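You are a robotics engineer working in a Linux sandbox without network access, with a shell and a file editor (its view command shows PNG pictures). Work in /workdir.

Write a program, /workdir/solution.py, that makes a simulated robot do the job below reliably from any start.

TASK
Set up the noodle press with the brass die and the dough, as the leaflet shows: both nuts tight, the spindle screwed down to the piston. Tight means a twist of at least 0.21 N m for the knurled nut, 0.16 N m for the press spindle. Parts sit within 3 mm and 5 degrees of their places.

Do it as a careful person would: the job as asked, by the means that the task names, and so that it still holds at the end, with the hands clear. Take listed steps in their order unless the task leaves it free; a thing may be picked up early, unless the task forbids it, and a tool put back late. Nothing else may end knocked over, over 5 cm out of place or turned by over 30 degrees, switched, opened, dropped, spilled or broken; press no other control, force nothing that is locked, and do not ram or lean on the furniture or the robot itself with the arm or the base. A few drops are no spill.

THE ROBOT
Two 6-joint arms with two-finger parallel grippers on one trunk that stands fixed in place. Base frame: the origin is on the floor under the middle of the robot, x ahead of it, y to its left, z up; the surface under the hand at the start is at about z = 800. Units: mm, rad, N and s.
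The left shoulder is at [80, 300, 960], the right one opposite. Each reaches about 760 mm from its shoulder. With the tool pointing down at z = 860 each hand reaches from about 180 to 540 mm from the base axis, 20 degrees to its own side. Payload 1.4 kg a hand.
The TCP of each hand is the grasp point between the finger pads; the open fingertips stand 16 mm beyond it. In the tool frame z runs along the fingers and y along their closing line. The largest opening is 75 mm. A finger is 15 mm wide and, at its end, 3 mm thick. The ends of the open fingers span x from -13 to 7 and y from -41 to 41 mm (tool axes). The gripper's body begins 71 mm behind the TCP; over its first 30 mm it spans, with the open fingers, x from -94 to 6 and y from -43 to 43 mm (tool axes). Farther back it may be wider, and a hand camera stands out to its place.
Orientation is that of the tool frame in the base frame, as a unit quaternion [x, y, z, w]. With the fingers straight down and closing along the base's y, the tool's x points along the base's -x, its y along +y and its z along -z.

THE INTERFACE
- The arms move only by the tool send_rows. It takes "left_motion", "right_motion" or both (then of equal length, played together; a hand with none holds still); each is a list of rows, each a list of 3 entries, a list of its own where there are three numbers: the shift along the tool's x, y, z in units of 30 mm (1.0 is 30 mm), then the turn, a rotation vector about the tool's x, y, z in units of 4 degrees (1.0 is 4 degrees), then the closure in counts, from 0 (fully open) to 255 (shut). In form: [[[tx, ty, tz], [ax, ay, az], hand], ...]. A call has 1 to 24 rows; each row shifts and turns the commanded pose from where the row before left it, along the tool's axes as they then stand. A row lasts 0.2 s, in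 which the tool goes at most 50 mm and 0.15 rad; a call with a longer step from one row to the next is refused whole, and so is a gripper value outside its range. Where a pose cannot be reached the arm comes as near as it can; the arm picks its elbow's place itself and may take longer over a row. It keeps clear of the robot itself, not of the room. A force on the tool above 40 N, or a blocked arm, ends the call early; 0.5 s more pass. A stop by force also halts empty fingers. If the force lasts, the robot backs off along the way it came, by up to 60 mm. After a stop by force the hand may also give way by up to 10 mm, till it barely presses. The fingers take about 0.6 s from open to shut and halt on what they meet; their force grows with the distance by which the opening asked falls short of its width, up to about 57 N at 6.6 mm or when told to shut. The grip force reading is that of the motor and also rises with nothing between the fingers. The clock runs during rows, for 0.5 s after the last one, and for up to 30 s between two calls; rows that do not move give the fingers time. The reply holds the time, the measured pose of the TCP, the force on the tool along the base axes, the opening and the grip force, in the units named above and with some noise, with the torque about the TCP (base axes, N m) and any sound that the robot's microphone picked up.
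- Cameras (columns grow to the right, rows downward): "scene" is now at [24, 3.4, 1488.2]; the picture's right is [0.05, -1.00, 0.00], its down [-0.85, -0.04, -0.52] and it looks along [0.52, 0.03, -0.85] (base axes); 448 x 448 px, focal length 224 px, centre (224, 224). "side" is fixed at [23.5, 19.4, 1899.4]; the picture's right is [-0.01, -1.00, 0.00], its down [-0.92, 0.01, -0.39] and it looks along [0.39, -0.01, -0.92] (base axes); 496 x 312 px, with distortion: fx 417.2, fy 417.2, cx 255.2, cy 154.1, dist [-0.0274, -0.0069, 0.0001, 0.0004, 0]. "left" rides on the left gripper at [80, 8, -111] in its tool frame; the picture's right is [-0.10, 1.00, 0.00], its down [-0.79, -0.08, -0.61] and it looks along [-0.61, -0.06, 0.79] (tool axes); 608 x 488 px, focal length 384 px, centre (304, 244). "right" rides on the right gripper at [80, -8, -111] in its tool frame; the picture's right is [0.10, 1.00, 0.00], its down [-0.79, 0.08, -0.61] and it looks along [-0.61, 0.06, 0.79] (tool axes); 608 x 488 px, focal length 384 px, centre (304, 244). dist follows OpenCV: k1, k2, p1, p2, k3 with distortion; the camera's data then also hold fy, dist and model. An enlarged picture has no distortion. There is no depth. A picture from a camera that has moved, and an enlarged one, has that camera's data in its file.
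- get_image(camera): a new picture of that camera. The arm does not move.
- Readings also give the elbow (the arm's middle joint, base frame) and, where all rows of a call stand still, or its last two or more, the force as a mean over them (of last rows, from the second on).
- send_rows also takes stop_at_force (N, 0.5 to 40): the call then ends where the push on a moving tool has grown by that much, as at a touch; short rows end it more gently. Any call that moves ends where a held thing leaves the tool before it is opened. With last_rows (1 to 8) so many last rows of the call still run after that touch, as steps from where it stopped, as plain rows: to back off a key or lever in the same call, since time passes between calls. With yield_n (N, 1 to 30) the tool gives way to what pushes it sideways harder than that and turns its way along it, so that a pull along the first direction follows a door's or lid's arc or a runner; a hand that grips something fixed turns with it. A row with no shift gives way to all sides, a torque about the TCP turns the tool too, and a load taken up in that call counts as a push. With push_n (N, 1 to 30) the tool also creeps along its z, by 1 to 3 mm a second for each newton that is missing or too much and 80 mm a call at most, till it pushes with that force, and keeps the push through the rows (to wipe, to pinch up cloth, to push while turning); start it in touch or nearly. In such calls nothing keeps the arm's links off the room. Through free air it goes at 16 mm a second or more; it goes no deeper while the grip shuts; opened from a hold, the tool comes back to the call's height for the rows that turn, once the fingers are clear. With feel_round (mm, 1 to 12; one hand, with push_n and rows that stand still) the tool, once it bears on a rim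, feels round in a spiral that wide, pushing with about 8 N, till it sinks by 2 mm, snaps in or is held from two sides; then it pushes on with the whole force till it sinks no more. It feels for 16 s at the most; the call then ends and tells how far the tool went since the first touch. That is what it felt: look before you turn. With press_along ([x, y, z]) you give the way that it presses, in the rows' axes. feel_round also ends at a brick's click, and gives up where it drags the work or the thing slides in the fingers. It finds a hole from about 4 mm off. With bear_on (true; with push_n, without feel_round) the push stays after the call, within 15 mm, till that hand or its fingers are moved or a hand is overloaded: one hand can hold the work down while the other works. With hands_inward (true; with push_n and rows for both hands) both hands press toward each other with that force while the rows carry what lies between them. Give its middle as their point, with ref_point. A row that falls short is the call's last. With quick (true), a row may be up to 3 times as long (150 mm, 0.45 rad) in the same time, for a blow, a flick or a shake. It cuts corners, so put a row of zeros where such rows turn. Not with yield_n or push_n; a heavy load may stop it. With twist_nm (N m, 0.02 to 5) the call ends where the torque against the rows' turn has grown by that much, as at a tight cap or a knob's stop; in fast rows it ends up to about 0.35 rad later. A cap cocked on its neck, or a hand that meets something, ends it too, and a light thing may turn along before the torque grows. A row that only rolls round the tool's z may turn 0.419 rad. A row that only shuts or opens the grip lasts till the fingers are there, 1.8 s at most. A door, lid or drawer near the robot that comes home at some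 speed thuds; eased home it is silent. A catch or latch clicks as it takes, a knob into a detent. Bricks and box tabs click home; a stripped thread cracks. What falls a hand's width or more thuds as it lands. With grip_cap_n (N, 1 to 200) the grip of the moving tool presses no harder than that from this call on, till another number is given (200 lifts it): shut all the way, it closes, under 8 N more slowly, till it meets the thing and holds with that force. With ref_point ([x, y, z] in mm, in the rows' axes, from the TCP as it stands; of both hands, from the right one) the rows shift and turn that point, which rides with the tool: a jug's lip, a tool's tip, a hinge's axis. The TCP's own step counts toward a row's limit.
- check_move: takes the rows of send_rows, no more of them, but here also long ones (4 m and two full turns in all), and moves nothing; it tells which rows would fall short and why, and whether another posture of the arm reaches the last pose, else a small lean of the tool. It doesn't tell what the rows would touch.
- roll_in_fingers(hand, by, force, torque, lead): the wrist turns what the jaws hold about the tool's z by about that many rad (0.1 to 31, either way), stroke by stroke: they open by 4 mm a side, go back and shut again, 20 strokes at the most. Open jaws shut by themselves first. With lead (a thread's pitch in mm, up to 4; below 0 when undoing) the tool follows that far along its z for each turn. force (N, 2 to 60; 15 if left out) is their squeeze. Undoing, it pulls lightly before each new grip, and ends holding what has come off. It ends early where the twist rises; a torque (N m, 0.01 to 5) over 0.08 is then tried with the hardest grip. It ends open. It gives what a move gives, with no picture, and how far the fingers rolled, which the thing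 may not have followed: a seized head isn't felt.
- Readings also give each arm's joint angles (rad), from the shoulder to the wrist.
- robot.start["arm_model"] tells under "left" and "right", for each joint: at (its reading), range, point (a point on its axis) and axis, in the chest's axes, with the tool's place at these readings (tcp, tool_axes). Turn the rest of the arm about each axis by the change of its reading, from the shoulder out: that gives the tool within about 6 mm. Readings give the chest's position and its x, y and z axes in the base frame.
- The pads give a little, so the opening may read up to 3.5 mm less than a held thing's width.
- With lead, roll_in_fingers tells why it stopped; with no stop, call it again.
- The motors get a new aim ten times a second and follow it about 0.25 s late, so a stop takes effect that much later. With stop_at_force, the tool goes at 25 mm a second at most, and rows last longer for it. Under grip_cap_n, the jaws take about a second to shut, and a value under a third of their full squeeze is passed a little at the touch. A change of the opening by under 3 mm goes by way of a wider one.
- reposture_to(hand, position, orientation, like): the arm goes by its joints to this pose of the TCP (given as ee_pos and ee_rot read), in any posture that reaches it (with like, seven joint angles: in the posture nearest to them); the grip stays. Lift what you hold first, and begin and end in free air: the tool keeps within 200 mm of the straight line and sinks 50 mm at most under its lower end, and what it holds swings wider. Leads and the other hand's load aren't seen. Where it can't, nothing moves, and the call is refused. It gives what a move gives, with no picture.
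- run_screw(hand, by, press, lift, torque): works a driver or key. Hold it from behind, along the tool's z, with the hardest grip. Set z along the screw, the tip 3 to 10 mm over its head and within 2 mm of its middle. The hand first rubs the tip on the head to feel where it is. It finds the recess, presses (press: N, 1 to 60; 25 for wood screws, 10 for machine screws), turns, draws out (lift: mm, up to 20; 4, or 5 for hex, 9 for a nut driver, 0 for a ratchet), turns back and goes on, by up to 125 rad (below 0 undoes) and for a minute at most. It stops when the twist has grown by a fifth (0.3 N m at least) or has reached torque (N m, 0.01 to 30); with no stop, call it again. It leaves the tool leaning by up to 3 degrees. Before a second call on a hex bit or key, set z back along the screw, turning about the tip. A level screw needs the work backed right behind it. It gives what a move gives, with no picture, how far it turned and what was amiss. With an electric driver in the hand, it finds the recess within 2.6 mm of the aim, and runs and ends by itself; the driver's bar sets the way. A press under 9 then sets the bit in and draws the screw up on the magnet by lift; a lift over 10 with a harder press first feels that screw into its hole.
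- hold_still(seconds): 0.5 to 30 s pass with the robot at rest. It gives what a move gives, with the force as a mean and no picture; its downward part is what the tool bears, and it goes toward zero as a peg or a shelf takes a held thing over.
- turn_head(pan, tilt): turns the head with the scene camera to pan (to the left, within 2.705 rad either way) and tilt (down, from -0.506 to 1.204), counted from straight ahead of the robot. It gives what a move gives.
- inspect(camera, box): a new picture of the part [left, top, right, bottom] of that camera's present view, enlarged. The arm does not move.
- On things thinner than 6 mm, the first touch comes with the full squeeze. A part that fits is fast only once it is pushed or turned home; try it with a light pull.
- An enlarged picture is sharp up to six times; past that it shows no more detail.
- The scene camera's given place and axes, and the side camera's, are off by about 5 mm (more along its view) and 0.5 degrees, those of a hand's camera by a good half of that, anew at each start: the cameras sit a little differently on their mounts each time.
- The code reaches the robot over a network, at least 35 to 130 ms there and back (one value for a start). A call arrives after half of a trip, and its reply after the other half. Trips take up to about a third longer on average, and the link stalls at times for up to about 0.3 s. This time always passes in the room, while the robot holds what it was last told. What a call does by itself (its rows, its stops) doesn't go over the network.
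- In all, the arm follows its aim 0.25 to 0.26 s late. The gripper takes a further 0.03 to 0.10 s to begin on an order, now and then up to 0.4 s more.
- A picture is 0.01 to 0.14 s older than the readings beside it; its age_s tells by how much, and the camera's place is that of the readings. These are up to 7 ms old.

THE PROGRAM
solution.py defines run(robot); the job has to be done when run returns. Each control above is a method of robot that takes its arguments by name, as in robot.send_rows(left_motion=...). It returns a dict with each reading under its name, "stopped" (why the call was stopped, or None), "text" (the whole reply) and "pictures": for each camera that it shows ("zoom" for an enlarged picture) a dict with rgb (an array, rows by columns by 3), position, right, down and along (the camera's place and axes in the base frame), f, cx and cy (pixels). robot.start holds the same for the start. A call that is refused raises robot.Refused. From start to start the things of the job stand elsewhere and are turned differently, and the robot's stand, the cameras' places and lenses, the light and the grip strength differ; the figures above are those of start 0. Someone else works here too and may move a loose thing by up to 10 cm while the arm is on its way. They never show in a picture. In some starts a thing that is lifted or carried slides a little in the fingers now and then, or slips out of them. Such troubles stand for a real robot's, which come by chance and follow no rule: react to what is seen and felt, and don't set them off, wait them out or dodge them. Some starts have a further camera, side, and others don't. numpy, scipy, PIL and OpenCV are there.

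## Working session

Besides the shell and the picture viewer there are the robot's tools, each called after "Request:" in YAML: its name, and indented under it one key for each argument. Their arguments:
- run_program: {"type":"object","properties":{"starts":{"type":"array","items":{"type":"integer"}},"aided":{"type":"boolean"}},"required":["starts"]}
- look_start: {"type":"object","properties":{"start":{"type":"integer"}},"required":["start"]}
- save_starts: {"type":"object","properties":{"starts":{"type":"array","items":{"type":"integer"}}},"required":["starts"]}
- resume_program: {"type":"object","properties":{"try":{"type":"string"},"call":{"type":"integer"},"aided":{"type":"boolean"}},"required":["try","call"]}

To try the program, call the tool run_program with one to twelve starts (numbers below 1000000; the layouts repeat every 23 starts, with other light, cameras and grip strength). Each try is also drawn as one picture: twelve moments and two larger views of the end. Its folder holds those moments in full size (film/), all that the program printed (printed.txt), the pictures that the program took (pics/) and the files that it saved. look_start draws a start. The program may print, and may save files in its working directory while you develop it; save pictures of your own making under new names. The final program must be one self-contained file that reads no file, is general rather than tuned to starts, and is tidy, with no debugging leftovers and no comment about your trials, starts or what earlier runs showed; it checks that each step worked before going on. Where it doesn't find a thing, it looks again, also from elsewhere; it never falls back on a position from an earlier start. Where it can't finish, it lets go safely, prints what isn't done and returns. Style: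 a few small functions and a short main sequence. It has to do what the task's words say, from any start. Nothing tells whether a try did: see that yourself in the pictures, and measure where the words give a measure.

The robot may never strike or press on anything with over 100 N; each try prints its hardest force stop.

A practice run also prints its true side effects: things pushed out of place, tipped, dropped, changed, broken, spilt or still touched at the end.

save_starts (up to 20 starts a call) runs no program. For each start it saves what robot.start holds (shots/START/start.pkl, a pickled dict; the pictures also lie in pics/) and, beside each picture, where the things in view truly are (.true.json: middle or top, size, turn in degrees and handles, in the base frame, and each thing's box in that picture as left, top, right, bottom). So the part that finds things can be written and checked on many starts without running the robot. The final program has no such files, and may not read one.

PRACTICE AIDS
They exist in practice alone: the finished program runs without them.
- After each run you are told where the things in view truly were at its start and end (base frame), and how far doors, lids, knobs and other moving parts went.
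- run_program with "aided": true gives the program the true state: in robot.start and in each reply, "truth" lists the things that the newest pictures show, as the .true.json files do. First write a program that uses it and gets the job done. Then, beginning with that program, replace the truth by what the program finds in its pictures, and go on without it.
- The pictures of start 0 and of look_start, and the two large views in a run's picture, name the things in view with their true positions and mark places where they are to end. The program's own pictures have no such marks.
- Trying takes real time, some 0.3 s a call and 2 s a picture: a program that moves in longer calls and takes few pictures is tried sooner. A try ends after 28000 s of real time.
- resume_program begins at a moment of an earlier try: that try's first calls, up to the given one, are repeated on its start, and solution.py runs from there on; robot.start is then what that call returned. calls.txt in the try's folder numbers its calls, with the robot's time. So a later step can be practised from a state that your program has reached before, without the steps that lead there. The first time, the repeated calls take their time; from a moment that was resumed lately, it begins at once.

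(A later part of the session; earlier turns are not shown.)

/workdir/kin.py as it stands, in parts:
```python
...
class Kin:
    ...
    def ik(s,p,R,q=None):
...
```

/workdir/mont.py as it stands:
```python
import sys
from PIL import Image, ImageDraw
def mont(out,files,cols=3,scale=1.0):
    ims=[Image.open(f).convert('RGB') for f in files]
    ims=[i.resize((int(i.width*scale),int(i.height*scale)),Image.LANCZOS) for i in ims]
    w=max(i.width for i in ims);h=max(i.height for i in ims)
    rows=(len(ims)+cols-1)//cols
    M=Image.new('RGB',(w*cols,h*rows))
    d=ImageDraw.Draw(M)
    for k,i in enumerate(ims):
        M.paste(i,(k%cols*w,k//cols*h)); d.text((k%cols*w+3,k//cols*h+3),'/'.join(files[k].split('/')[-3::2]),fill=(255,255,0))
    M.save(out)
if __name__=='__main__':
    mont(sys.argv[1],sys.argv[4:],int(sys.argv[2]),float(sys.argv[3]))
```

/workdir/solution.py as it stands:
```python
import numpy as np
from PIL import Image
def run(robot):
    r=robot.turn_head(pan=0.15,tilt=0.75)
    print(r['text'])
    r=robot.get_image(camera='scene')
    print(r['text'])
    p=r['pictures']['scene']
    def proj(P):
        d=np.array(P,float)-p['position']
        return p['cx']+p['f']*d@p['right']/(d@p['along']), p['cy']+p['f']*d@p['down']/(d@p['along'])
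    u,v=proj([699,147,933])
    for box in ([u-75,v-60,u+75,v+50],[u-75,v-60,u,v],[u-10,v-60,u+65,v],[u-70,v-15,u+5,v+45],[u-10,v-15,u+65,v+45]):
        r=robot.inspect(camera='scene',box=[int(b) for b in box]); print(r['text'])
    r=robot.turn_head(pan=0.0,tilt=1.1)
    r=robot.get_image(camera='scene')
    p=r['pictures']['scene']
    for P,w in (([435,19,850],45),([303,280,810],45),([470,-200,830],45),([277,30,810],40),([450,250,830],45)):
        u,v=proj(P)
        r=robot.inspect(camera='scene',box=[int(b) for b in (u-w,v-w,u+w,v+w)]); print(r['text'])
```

```bash
cd /workdir; mkdir -p dev; cat > dev/base0.py <<'E'
import numpy as np, pickle, time
from scipy.spatial.transform import Rotation as Rot
np.set_printoptions(precision=2,suppress=True,linewidth=150)
def tool(az,lean):
    return Rot.from_euler('z',np.radians(az)).as_matrix()@Rot.from_euler('y',-np.radians(lean)).as_matrix()@np.diag([-1.,1,-1])
class B:
    def __init__(s,robot):
        s.r=robot; s.last=robot.start; s.grip={'left':0,'right':0}; s.log=[]
        s.cmd={h:s.pose(h) for h in s.grip}
    def pose(s,h): return np.array(s.last[h+'_ee_pos'],float),Rot.from_quat(s.last[h+'_ee_rot']).as_matrix()
    def rows(s,h,p1,R1,n=None,v=35,w=.11):
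        p0,R0=s.cmd[h]; rv=Rot.from_matrix(R0.T@R1).as_rotvec()
        n=n or max(1,int(np.ceil(max(np.linalg.norm(p1-p0)/v,np.linalg.norm(rv)/w))))
        out=[]
        for k in range(n):
            Rk=R0@Rot.from_rotvec(rv*k/n).as_matrix()
            out.append([(Rk.T@(p1-p0)/n/30).tolist(),(rv/n/np.radians(4)).tolist(),s.grip[h]])
        s.cmd[h]=(np.array(p1,float),R1)
        return out
    def send(s,h,rows,**k):
        for i in range(0,len(rows),24):
            t=time.time(); s.last=s.r.send_rows(**{h+'_motion':rows[i:i+24]},**k)
            if s.last['stopped']: print('STOP',s.last['stopped']);break
        return s.last
    def go(s,h,p,R=None,n=None,v=35,**k):
        R=s.cmd[h][1] if R is None else R
        s.send(h,s.rows(h,np.array(p,float),R,n,v),**k); s.show(h)
    def show(s,h,tag=''):
        p,R=s.pose(h);pc,Rc=s.cmd[h]
        print(tag,h,'t',s.last['time_s'],'cmd',pc,'err',p-pc,'rot',np.degrees(Rot.from_matrix(R@Rc.T).as_rotvec()),'F',s.last[h+'_ft_force'],'T',s.last[h+'_ft_torque'],'op',s.last[h+'_opening'],s.last[h+'_gripper_force'],list(s.last.get('pictures',{})))
    def pic(s,cam,tag=''):
        r=s.r.get_image(camera=cam); p=r['pictures'][cam]; s.keep(p,tag or cam,r); return p
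    def keep(s,p,tag,r):
        s.log.append(dict(tag=tag,pic=p,state={k:v for k,v in s.last.items() if k not in('pictures','arm_model','text')},truth=r.get('truth')))
    def zoom(s,cam,view,P,mm,tag=''):
        d=np.array(P,float)-view['position'];z=d@view['along']
        u=view['cx']+view['f']*d@view['right']/z;v=view['cy']+view['f']*d@view['down']/z;w=mm*view['f']/z
        r=s.r.inspect(camera=cam,box=[int(u-w),int(v-w),int(u+w),int(v+w)]);p=r['pictures']['zoom'];s.keep(p,tag or cam+'zoom',r);return p
    def save(s): pickle.dump(s.log,open('log.pkl','wb'))
E
cat > dev/e1.py <<'E'
def run(robot):
    b=B(robot)
    b.go('left',[400,305,1000],tool(0,20))
    print(b.last['text']); print(list(b.last))
    b.go('right',[400,-305,1000],tool(0,20))
    b.go('left',[390,100,1030],tool(-40,35))
    b.pic('left')
    p=b.cmd['left'][0]
    for ax in range(3):
        for d in (1,1,1,1,1,1,-1,-1,-1,-1,-1,-1,-1,-1,-1,-1,-1,-1,2,2,2):
            p=p+np.eye(3)[ax]*d; b.go('left',p)
    b.last=robot.hold_still(seconds=2); b.show('left')
    v=b.pic('scene'); b.zoom('scene',v,[330,150,1080],130)
    b.go('right',[400,-120,1050],tool(70,60))
    v=b.pic('right'); b.zoom('right',v,[330,150,1080],130)
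    b.go('left',[400,250,980],tool(0,30))
    v=b.pic('right'); b.zoom('right',v,[350,250,1050],160)
    b.pic('left')
    b.grip['left']=255;b.go('left',[400,250,980],n=5)
    b.zoom('right',v,[350,250,1050],160)
    b.pic('left')
    b.save()
E
cat dev/base0.py dev/e1.py > solution.py
```

```text
(no output)
```

Request:
run_program:
  starts: [0]
  aided: true

```text
start 0: the program ran to its end; ended at 63 s after 80 calls; force stops 0; side effects: none; picture: runs/004_start0/film.png
truly, at the start (base frame, mm): press stand middle [435.0, 19.0, 895.0], turned 149.0 degrees; round noodle die middle [303.0, 348.0, 810.0], turned 173.0 degrees; press barrel middle [490.0, 199.0, 842.0], turned 77.0 degrees; press piston middle [277.0, 82.0, 817.0], turned 92.0 degrees; press yoke middle [499.0, -337.0, 809.0], turned 4.0 degrees; knurled nut middle [575.0, -213.0, 808.0], turned 35.0 degrees; knurled nut middle [271.0, -23.0, 808.0], turned -75.0 degrees; press spindle middle [470.0, -188.0, 854.0], turned -99.0 degrees; dough board middle [410.0, 310.0, 804.0], turned -86.0 degrees; spindle block middle [470.0, -188.0, 822.0], turned -114.0 degrees; flat noodle die middle [300.0, 205.0, 810.0], turned -90.0 degrees; steel bowl middle [540.0, -545.0, 830.0], turned 90.0 degrees; leaflet middle [699.0, 147.0, 933.0], turned -90.0 degrees; tea towel middle [650.0, 568.0, 803.0]; round chopping block middle [420.0, -710.0, 825.0], turned 90.0 degrees
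truly, at the end (base frame, mm): press stand middle [435.0, 19.0, 895.0], turned 149.0 degrees; round noodle die middle [303.0, 348.0, 810.0], turned 173.0 degrees; press barrel middle [490.0, 199.0, 842.0], turned 77.0 degrees; rice dough roll middle [548.0, 399.0, 824.0], turned -88.0 degrees; press piston middle [277.0, 82.0, 817.0], turned 92.0 degrees; press yoke middle [499.0, -337.0, 809.0], turned 4.0 degrees; knurled nut middle [575.0, -213.0, 808.0], turned 35.0 degrees; knurled nut middle [271.0, -23.0, 808.0], turned -75.0 degrees; press spindle middle [470.0, -188.0, 854.0], turned -99.0 degrees; dough board middle [410.0, 310.0, 804.0], turned -86.0 degrees; flat noodle die middle [300.0, 205.0, 810.0], turned -90.0 degrees; spindle block middle [470.0, -188.0, 822.0], turned -114.0 degrees; leaflet middle [699.0, 147.0, 933.0], turned -90.0 degrees; tea towel middle [650.0, 568.0, 803.0]
t [0.67 0.62 0.17] F [-1.6, 1.2, -1.2] T [0.01, -0.02, 0.02] op 75.1 0.0 []
 left t 42.5 cmd [ 390.  100. 1034.] err [-3.1  2.6 -4.1] rot [0.67 0.62 0.17] F [-2.3, 0.4, -0.8] T [-0.01, -0.01, 0.01] op 75.1 0.1 []
 left t 43.3 cmd [ 390.  100. 1033.] err [-3.2  2.4 -3. ] rot [0.67 0.62 0.17] F [-1.1, 0.5, -0.6] T [0.05, -0.03, 0.01] op 75.1 0.1 []
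 left t 44.0 cmd [ 390.  100. 1032.] err [-3.2  2.3 -2. ] rot [0.67 0.62 0.17] F [-0.3, -0.4, -0.4] T [0.01, 0.03, 0.03] op 75.1 0.1 []
 left t 44.8 cmd [ 390.  100. 1031.] err [-3.3  2.2 -1. ] rot [0.67 0.62 0.17] F [-0.7, 0.6, 0.4] T [0.05, 0.01, 0.0] op 75.1 0.1 []
 left t 45.5 cmd [ 390.  100. 1030.] err [-3.3  2.1  0. ] rot [0.67 0.62 0.17] F [0.6, 0.0, 0.2] T [0.07, 0.0, 0.0] op 75.1 0.1 []
 left t 46.3 cmd [ 390.  100. 1029.] err [-3.1  2.4  0.9] rot [0.67 0.62 0.17] F [-0.1, -0.4, 0.7] T [0.03, 0.07, 0.03] op 75.1 0.1 []
 left t 47.0 cmd [ 390.  100. 1028.] err [-2.7  1.8  2.2] rot [0.58 0.39 0.16] F [0.3, -0.6, 0.8] T [0.07, 0.06, 0.01] op 75.1 0.2 []
 left t 47.8 cmd [ 390.  100. 1027.] err [-2.   1.9  3.3] rot [0.47 0.19 0.28] F [1.2, -1.3, 1.4] T [0.07, 0.04, 0.01] op 75.1 0.1 []
 left t 48.5 cmd [ 390.  100. 1026.] err [-1.7  1.4  3. ] rot [0.49 0.15 0.14] F [0.2, -0.9, 0.3] T [-0.03, 0.06, 0.05] op 75.1 0.1 []
 left t 49.3 cmd [ 390.  100. 1025.] err [-1.6  1.3  3.8] rot [0.49 0.15 0.14] F [0.7, 0.0, 1.8] T [0.05, 0.05, -0.03] op 75.1 0.0 []
 left t 50.0 cmd [ 390.  100. 1024.] err [-1.5  1.1  3.7] rot [0.47 0.19 0.28] F [1.8, 0.0, 1.2] T [0.0, 0.01, 0.02] op 75.1 0.0 []
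 left t 50.8 cmd [ 390.  100. 1026.] err [-1.6  1.   1.2] rot [0.47 0.19 0.28] F [-0.7, -0.8, 0.0] T [0.0, 0.02, 0.02] op 75.1 0.0 []
 left t 51.6 cmd [ 390.  100. 1028.] err [-1.8  0.8 -0.8] rot [0.54 0.28 0.17] F [-0.4, -0.3, -0.3] T [0.04, 0.02, 0.0] op 75.1 0.1 []
 left t 52.3 cmd [ 390.  100. 1030.] err [-1.4  1.3 -2.8] rot [0.47 0.19 0.28] F [-0.2, 0.3, 0.0] T [0.02, 0.0, 0.02] op 75.1 0.0 []
 left t 54.9 cmd [ 390.  100. 1030.] err [-1.6  1.  -2.6] rot [0.47 0.19 0.28] F [-0.4, 0.6, 0.2] T [0.01, 0.03, 0.03] op 75.1 0.0 []
 right t 58.1 cmd [ 400. -120. 1050.] err [-1.  -7.4  0.3] rot [-0.8   1.27 -2.32] F [0.9, -0.1, 0.4] T [-0.05, 0.06, -0.03] op 75.0 0.1 []
 left t 60.2 cmd [400. 250. 980.] err [-2.4 -4.1 -4.6] rot [ 0.23  1.98 -2.19] F [2.2, -0.7, 0.4] T [-0.01, 0.06, -0.06] op 75.1 0.1 []
 left t 62.5 cmd [400. 250. 980.] err [-1.3 -3.9 -4.3] rot [ 0.13  1.76 -1.39] F [1.6, 0.3, 1.2] T [-0.06, 0.06, -0.02] op 0.0 43.7 []
```

```bash
cd /workdir; R=runs/004_start0; cut -c1-130 $R/printed.txt | head -72; ls $R $R/pics; python3 mont.py v/a.png 3 0.9 $(ls $R/pics/*.png | grep -v /000_)
```

```text
 left t 1.4 cmd [ 400.  305. 1000.] err [  2.    0.9 -11.2] rot [1.04 1.   0.07] F [0.3, -0.3, -1.2] T [0.06, -0.06, -0.01] op 75.
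time_s: 1.4
left_ee_pos: [402.0, 305.9, 988.8]
left_ee_rot: [0.001, 0.986, 0.009, 0.165]
left_ft_force: [0.3, -0.3, -1.2]
left_ft_torque: [0.06, -0.06, -0.01]
left_opening: 75.1
left_gripper_force: 0.1
left_joint angles: [-0.009, 0.126, 0.0, 1.651, 1.033, 1.585, -0.014]
left_elbow: [113.2, 301.2, 1221.7]
right_ee_pos: [400.3, -304.6, 883.9]
right_ee_rot: [-0.005, 1.0, -0.011, 0.009]
right_ft_force: [0.7, -0.1, -0.2]
right_ft_torque: [-0.02, 0.02, 0.01]
right_opening: 75.0
right_gripper_force: 0.0
right_joint angles: [-0.002, 0.463, 0.0, 1.634, 1.026, 1.592, -0.012]
right_elbow: [197.8, -296.3, 1199.8]
left joints allow a turn about the tool's z of: [2.094, -2.094]
chest position: [0.1, 0.1, 959.9]
chest axes: [[1.0, 0.0, 0.0], [0.0, 1.0, 0.0], [0.0, 0.0, 1.0]]
head pan, tilt: [0.049, 1.023]
['stopped', 'text', 'time_s', 'left_ee_pos', 'left_ee_rot', 'left_ft_force', 'left_ft_torque', 'left_opening', 'left_gripper_force
 right t 2.8 cmd [ 400. -305. 1000.] err [ 2.  -1.2 -7.4] rot [-0.7   1.24 -0.01] F [0.4, 1.5, 0.7] T [-0.02, -0.01, -0.02] op 75.
 left t 4.7 cmd [ 390.  100. 1030.] err [ -9.4   9.1 -10. ] rot [1.63 2.46 1.64] F [-0.7, 0.5, -1.2] T [0.06, 0.06, 0.04] op 75.1 
 left t 5.5 cmd [ 391.  100. 1030.] err [-8.4  8.2 -8.3] rot [1.52 1.97 1.41] F [-2.1, 1.0, -0.4] T [0.03, 0.02, 0.01] op 75.1 0.0
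 left t 6.3 cmd [ 392.  100. 1030.] err [-9.   7.8 -7.7] rot [1.38 1.9  1.39] F [-1.8, 2.1, -1.9] T [0.05, 0.02, 0.05] op 75.1 0.1
 left t 7.0 cmd [ 393.  100. 1030.] err [-9.2  7.8 -6.6] rot [1.33 1.65 1.27] F [-2.2, 1.3, -1.5] T [0.05, 0.02, 0.03] op 75.1 0.1
 left t 7.8 cmd [ 394.  100. 1030.] err [-9.   7.3 -4.9] rot [1.14 1.45 1.23] F [-1.8, 1.7, -1.2] T [0.04, 0.02, 0.06] op 75.1 0.0
 left t 8.6 cmd [ 395.  100. 1030.] err [-9.   7.  -3.1] rot [1.05 1.1  1.12] F [-2.1, 1.9, -1.8] T [0.05, 0.05, 0.05] op 75.1 0.2
 left t 9.3 cmd [ 396.  100. 1030.] err [-9.5  6.7 -3.6] rot [1.06 1.24 1.25] F [-2.9, 1.1, -1.6] T [0.06, 0.02, 0.02] op 75.1 0.1
 left t 10.1 cmd [ 395.  100. 1030.] err [-8.3  6.3 -2.7] rot [1.05 1.1  1.12] F [-2.0, 0.8, -1.1] T [-0.01, 0.04, 0.03] op 75.1 0
 left t 10.8 cmd [ 394.  100. 1030.] err [-7.3  6.  -2.6] rot [0.91 1.03 1.1 ] F [-2.2, 0.4, -1.1] T [0.04, 0.04, 0.01] op 75.1 0.
 left t 11.6 cmd [ 393.  100. 1030.] err [-6.5  5.7 -2.5] rot [0.93 0.99 0.96] F [-1.6, 0.9, -0.8] T [-0.01, 0.04, 0.0] op 75.1 0.
 left t 12.3 cmd [ 392.  100. 1030.] err [-5.5  5.6 -2.4] rot [0.93 0.99 0.96] F [-1.5, -0.1, -1.1] T [0.02, 0.03, 0.02] op 75.1 0
 left t 13.1 cmd [ 391.  100. 1030.] err [-4.5  5.5 -2.3] rot [0.93 0.99 0.96] F [-1.6, -0.3, 0.0] T [0.0, 0.02, 0.03] op 75.1 0.0
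 left t 13.9 cmd [ 390.  100. 1030.] err [-3.6  5.3 -2.3] rot [0.96 0.98 0.86] F [-0.7, 0.8, -0.6] T [0.02, 0.03, 0.03] op 75.1 0.
 left t 14.6 cmd [ 389.  100. 1030.] err [-2.6  5.2 -2.2] rot [0.96 0.98 0.86] F [-0.6, -0.3, -0.6] T [0.0, 0.01, 0.03] op 75.1 0.
 left t 15.4 cmd [ 388.  100. 1030.] err [-1.7  5.3 -2.4] rot [0.86 1.01 0.83] F [1.6, 0.0, 0.7] T [0.02, 0.05, 0.0] op 75.1 0.0 [
 left t 16.1 cmd [ 387.  100. 1030.] err [-0.7  5.3 -2.4] rot [0.86 1.01 0.83] F [1.5, 0.1, 2.0] T [0.06, 0.04, 0.01] op 75.1 0.0 
 left t 16.9 cmd [ 386.  100. 1030.] err [ 0.2  5.3 -2.5] rot [0.86 1.01 0.83] F [1.2, 0.2, 0.9] T [-0.02, 0.04, 0.01] op 75.1 0.0
 left t 17.6 cmd [ 385.  100. 1030.] err [ 1.1  5.3 -2.5] rot [0.86 1.01 0.83] F [2.3, -0.2, 1.3] T [0.05, 0.05, 0.01] op 75.1 0.1
 left t 18.4 cmd [ 384.  100. 1030.] err [ 1.8  4.7 -2.3] rot [0.88 0.97 0.69] F [0.9, -0.5, 2.3] T [0.05, 0.06, 0.0] op 75.1 0.0 
 left t 19.1 cmd [ 386.  100. 1030.] err [-0.2  4.5 -2.4] rot [0.88 0.97 0.69] F [0.8, 0.7, 1.2] T [0.02, 0.05, -0.02] op 75.1 0.1
 left t 19.9 cmd [ 388.  100. 1030.] err [-2.1  4.5 -2.4] rot [0.88 0.97 0.69] F [0.2, -1.0, 0.7] T [0.05, 0.07, 0.0] op 75.1 0.0 
 left t 20.6 cmd [ 390.  100. 1030.] err [-4.   4.6 -2.4] rot [0.88 0.97 0.69] F [-0.7, 1.2, -0.4] T [0.05, 0.04, 0.0] op 75.1 0.1
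 left t 21.4 cmd [ 390.  101. 1030.] err [-3.6  4.1 -2.5] rot [0.86 1.01 0.83] F [0.2, -0.4, -0.6] T [0.0, 0.07, 0.04] op 75.1 0.0
 left t 22.2 cmd [ 390.  102. 1030.] err [-3.5  3.3 -2.5] rot [0.86 1.01 0.83] F [-1.1, 0.3, 0.8] T [0.04, 0.05, 0.0] op 75.1 0.0 
 left t 22.9 cmd [ 390.  103. 1030.] err [-3.3  2.7 -2.5] rot [0.93 0.99 0.96] F [-0.4, -0.6, 0.2] T [0.0, 0.01, 0.03] op 75.1 0.1
 left t 23.7 cmd [ 390.  104. 1030.] err [-3.2  1.8 -2.5] rot [0.96 0.98 0.86] F [0.6, -0.2, 0.1] T [0.01, 0.01, 0.04] op 75.1 0.2
 left t 24.4 cmd [ 390.  105. 1030.] err [-3.2  0.8 -2.4] rot [0.96 0.98 0.86] F [0.3, -0.7, -1.0] T [0.03, 0.08, 0.03] op 75.1 0.
 left t 25.2 cmd [ 390.  106. 1030.] err [-3.2 -0.2 -2.4] rot [0.88 0.97 0.69] F [-0.3, -0.3, 0.1] T [0.05, 0.03, 0.06] op 75.1 0.
 left t 25.9 cmd [ 390.  105. 1030.] err [-3.2  0.8 -2.4] rot [0.88 0.97 0.69] F [0.4, -0.1, 0.9] T [0.06, 0.01, 0.06] op 75.1 0.0
 left t 26.7 cmd [ 390.  104. 1030.] err [-3.2  1.8 -2.4] rot [0.88 0.97 0.69] F [0.1, -1.2, 0.1] T [0.04, 0.03, 0.02] op 75.1 0.0
 left t 27.4 cmd [ 390.  103. 1030.] err [-3.3  2.6 -2.4] rot [0.88 0.97 0.69] F [0.1, 0.5, 0.0] T [0.04, 0.05, 0.07] op 75.1 0.1 
 left t 28.2 cmd [ 390.  102. 1030.] err [-3.5  3.3 -2.4] rot [0.91 0.96 0.58] F [-0.5, 0.0, 0.6] T [0.05, 0.03, 0.03] op 75.1 0.1
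 left t 28.9 cmd [ 390.  101. 1030.] err [-3.8  3.6 -2.3] rot [0.94 0.95 0.48] F [-0.3, 0.3, 0.7] T [0.02, 0.04, -0.02] op 75.1 0.
 left t 29.7 cmd [ 390.  100. 1030.] err [-3.8  4.5 -2.3] rot [0.94 0.95 0.48] F [0.0, 0.6, -0.9] T [0.03, 0.02, -0.01] op 75.1 0.
 left t 30.4 cmd [ 390.   99. 1030.] err [-3.9  5.2 -2.3] rot [0.96 0.9  0.34] F [-0.5, 1.1, -0.2] T [0.02, 0.04, 0.02] op 75.1 0.
 left t 31.2 cmd [ 390.   98. 1030.] err [-4.   6.1 -2.3] rot [0.96 0.9  0.34] F [0.2, -0.1, -0.4] T [0.04, 0.01, 0.01] op 75.1 0.
 left t 32.0 cmd [ 390.   97. 1030.] err [-3.9  7.  -2.2] rot [0.96 0.9  0.34] F [0.3, 1.4, 0.1] T [0.04, 0.01, -0.01] op 75.1 0.1
 left t 32.7 cmd [ 390.   96. 1030.] err [-3.9  7.8 -2.2] rot [0.82 0.84 0.32] F [-0.7, 1.3, -0.4] T [0.02, 0.03, 0.0] op 75.1 0.0
 left t 33.5 cmd [ 390.   95. 1030.] err [-4.6  7.3 -1.9] rot [0.74 0.83 0.15] F [-1.6, 2.0, -0.5] T [0.05, -0.03, -0.03] op 75.1 
 left t 34.2 cmd [ 390.   94. 1030.] err [-5.1  7.5 -2.1] rot [0.77 0.82 0.05] F [-1.6, 1.2, -1.0] T [0.04, 0.04, -0.05] op 75.1 0
 left t 35.0 cmd [ 390.   96. 1030.] err [-5.1  5.5 -2. ] rot [0.77 0.82 0.05] F [-0.9, 1.3, -0.1] T [0.03, 0.02, 0.02] op 75.1 0.
 left t 35.7 cmd [ 390.   98. 1030.] err [-5.   3.6 -2. ] rot [0.77 0.82 0.05] F [-1.4, 0.8, -0.2] T [-0.01, 0.01, 0.03] op 75.1 0
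 left t 36.5 cmd [ 390.  100. 1030.] err [-4.3  2.7 -2.1] rot [0.89 0.93 0.21] F [-1.3, 0.6, -0.2] T [0.03, 0.03, 0.01] op 75.1 0.
 left t 37.2 cmd [ 390.  100. 1031.] err [-4.3  2.7 -3.1] rot [0.89 0.93 0.21] F [-1.1, 0.4, -0.3] T [0.01, 0.05, -0.03] op 75.1 0
 left t 38.0 cmd [ 390.  100. 1032.] err [-4.2  2.7 -4. ] rot [0.89 0.93 0.21] F [-1.1, 0.0, -1.4] T [0.06, 0.02, -0.02] op 75.1 0
 left t 38.7 cmd [ 390.  100. 1033.] err [-4.2  2.7 -4.9] rot [0.89 0.93 0.21] F [-1.3, 0.9, -1.1] T [-0.02, 0.03, -0.01] op 75.1 
 left t 39.5 cmd [ 390.  100. 1034.] err [-4.1  2.7 -5.8] rot [0.74 0.83 0.15] F [-0.5, 0.7, -0.9] T [0.02, 0.03, 0.0] op 75.1 0.2
 left t 40.2 cmd [ 390.  100. 1035.] err [-4.   2.9 -6.7] rot [0.72 0.87 0.29] F [-0.6, 0.2, -0.9] T [0.02, 0.01, 0.01] op 75.1 0.
runs/004_start0:
calls.txt
film
film.png
log.pkl
pics
printed.txt
solution.py

runs/004_start0/pics:
000_left.json
000_left.png
000_right.json
000_right.png
000_scene.json
000_scene.png
000_side.json
000_side.png
004_left.json
004_left.png
079_scene.json
079_scene.png
080_zoom.json
080_zoom.png
082_right.json
082_right.png
083_zoom.json
083_zoom.png
086_right.json
086_right.png
087_zoom.json
087_zoom.png
088_left.json
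088_left.png
090_zoom.json
090_zoom.png
091_left.json
091_left.png
```

View /workdir/v/a.png

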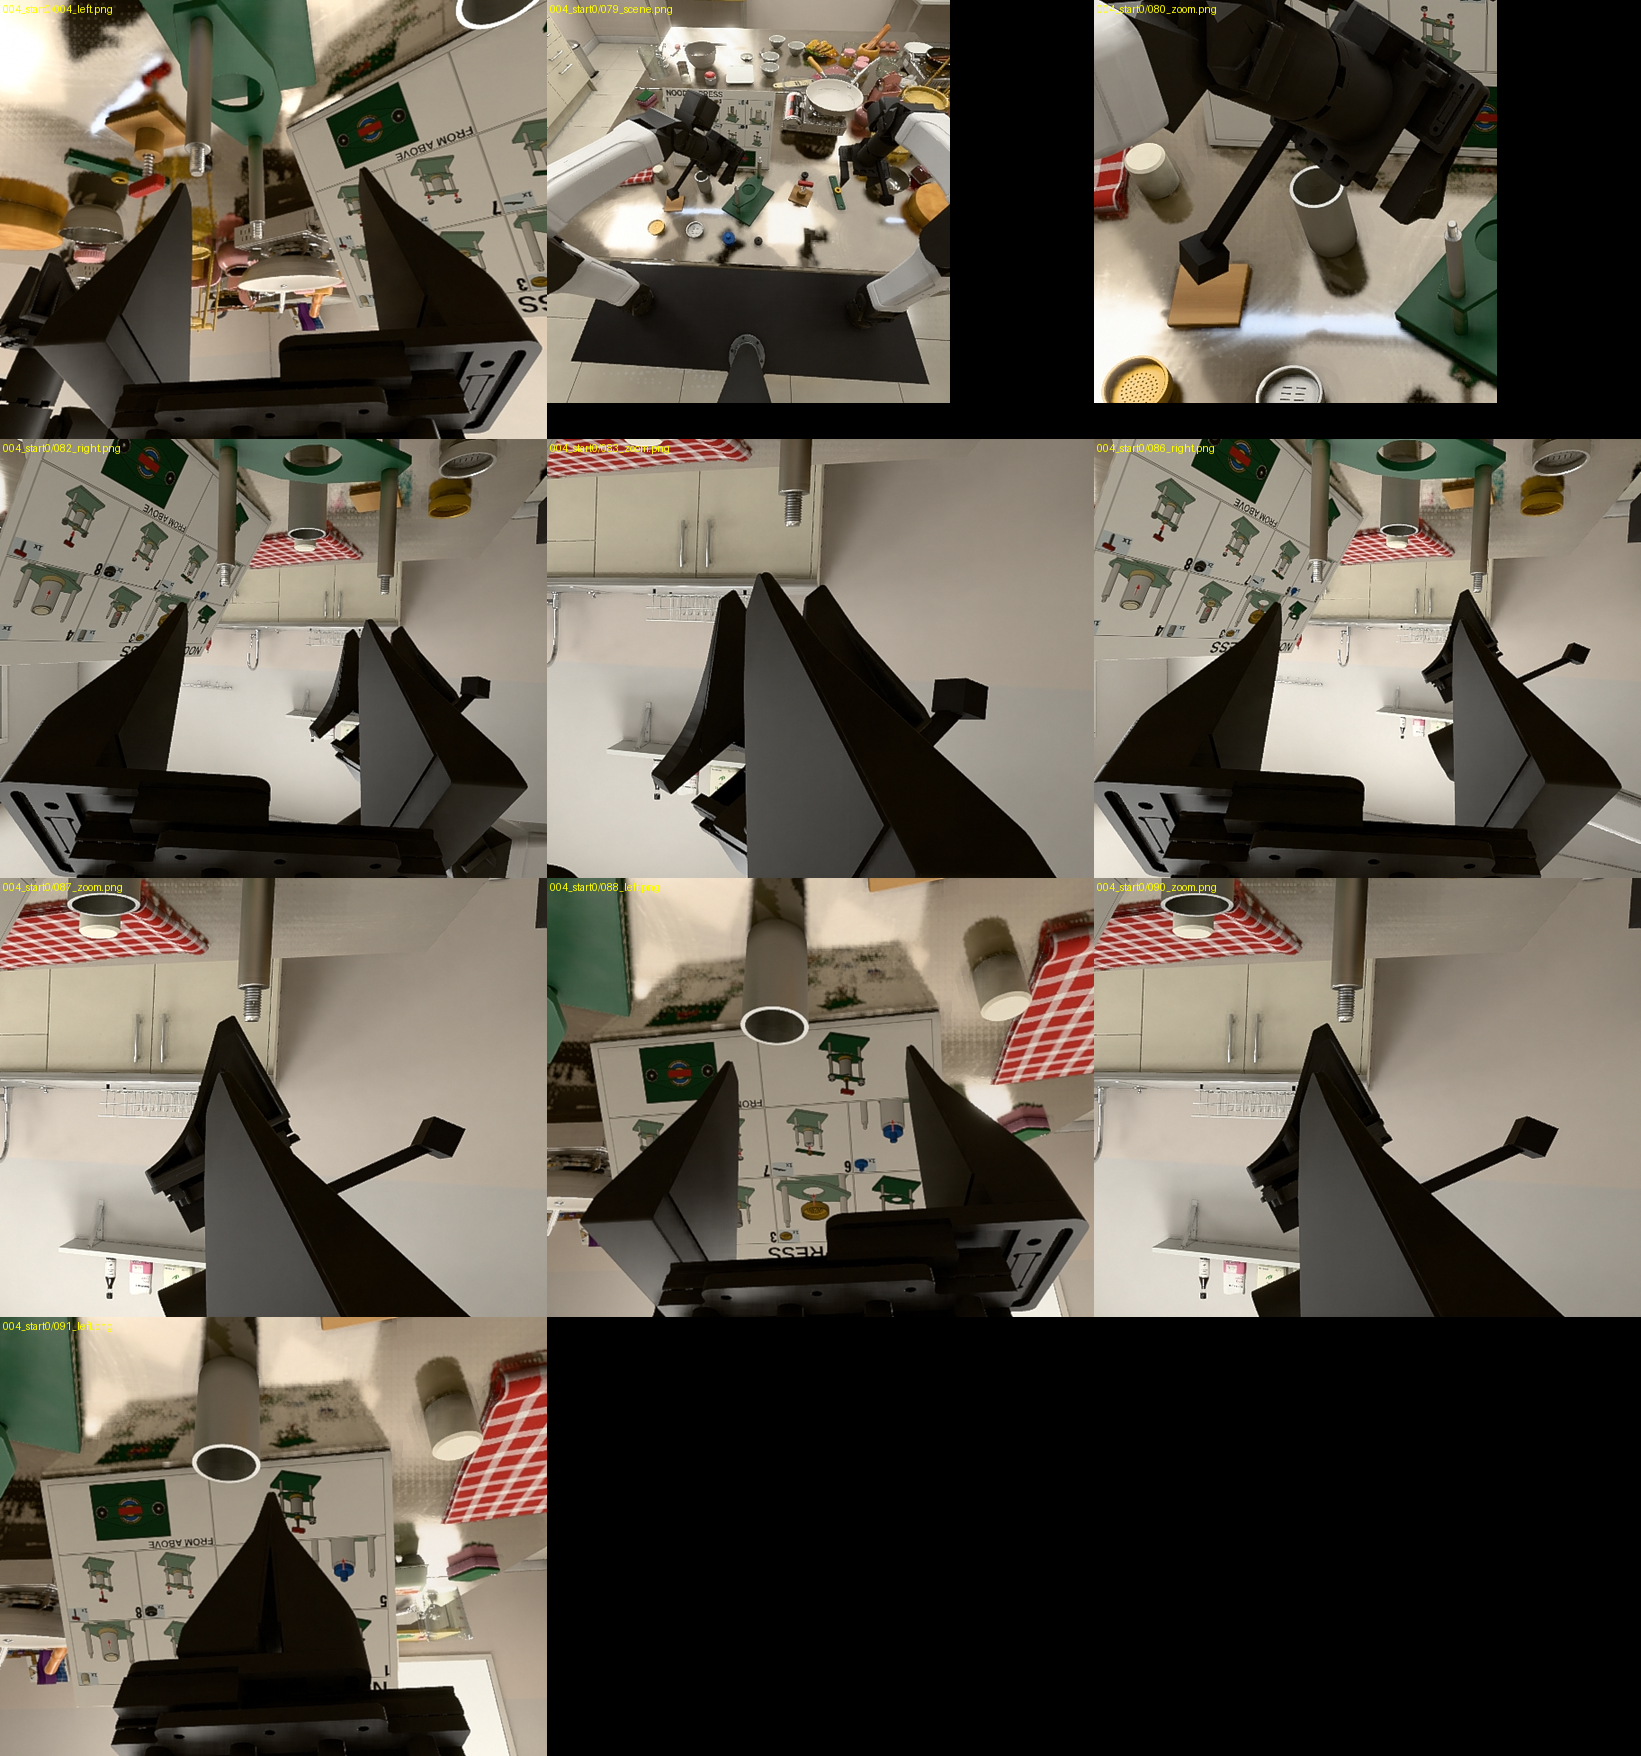

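```bash
cd /workdir; sed -n '/^class Kin/,/return q,np.linalg.norm(e)/p' kin.py > dev/kin0.py; cat > dev/e2.py <<'E'
CAM=np.array([80.,0,-111]); RAY=np.array([-.61,0,.79])-.27*np.array([-.79,0,-.61]); RAY/=np.linalg.norm(RAY)
def run(robot):
    b=B(robot); K={h:Kin(robot.start['arm_model'][h]) for h in b.grip}
    rng=np.random.default_rng(1)
    sg={'left':1,'right':-1}
    for h in K: b.go(h,[400,300*sg[h],1050],tool(0,25))
    for h in K: b.go(h,[250,520*sg[h],1050],tool(50*sg[h],25))
    b.last=robot.turn_head(pan=0.,tilt=1.0)
    v=b.pic('scene'); T={}
    for t in b.log[-1]['truth']: T.setdefault(t['name'],[]).append(np.array(t['centre']))
    for y in (-270,0,270): b.zoom('scene',v,[430,y,800],250,'tile')
    S=T['press stand'][0]
    b.zoom('scene',v,S,130,'stand')
    for h in K:
        b.go(h,[330,300*sg[h],1080],tool(0,30))
        n=0
        for it in range(300):
            az=np.degrees(np.arctan2(S[1]-300*sg[h],S[0]-60))+rng.uniform(-70,70); lean=rng.uniform(5,50)
            R=tool(az,lean)@Rot.from_euler('x',rng.uniform(-8,8),degrees=True).as_matrix()
            p=S+[0,0,20]-R@RAY*rng.uniform(260,340)-R@CAM
            if p[2]<1025 or p[0]<200 or K[h].ik(p,R)[1]>.3: continue
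            b.go(h,p,R); b.last=robot.hold_still(seconds=.5); b.pic(h,'stand'); n+=1
            if n==10:break
        b.go(h,[330,300*sg[h],1080],tool(0,30))
        b.go(h,[250,520*sg[h],1050],tool(50*sg[h],25))
    b.save()
E
cat dev/base0.py dev/kin0.py dev/e2.py > solution.py
```

```text
(no output)
```

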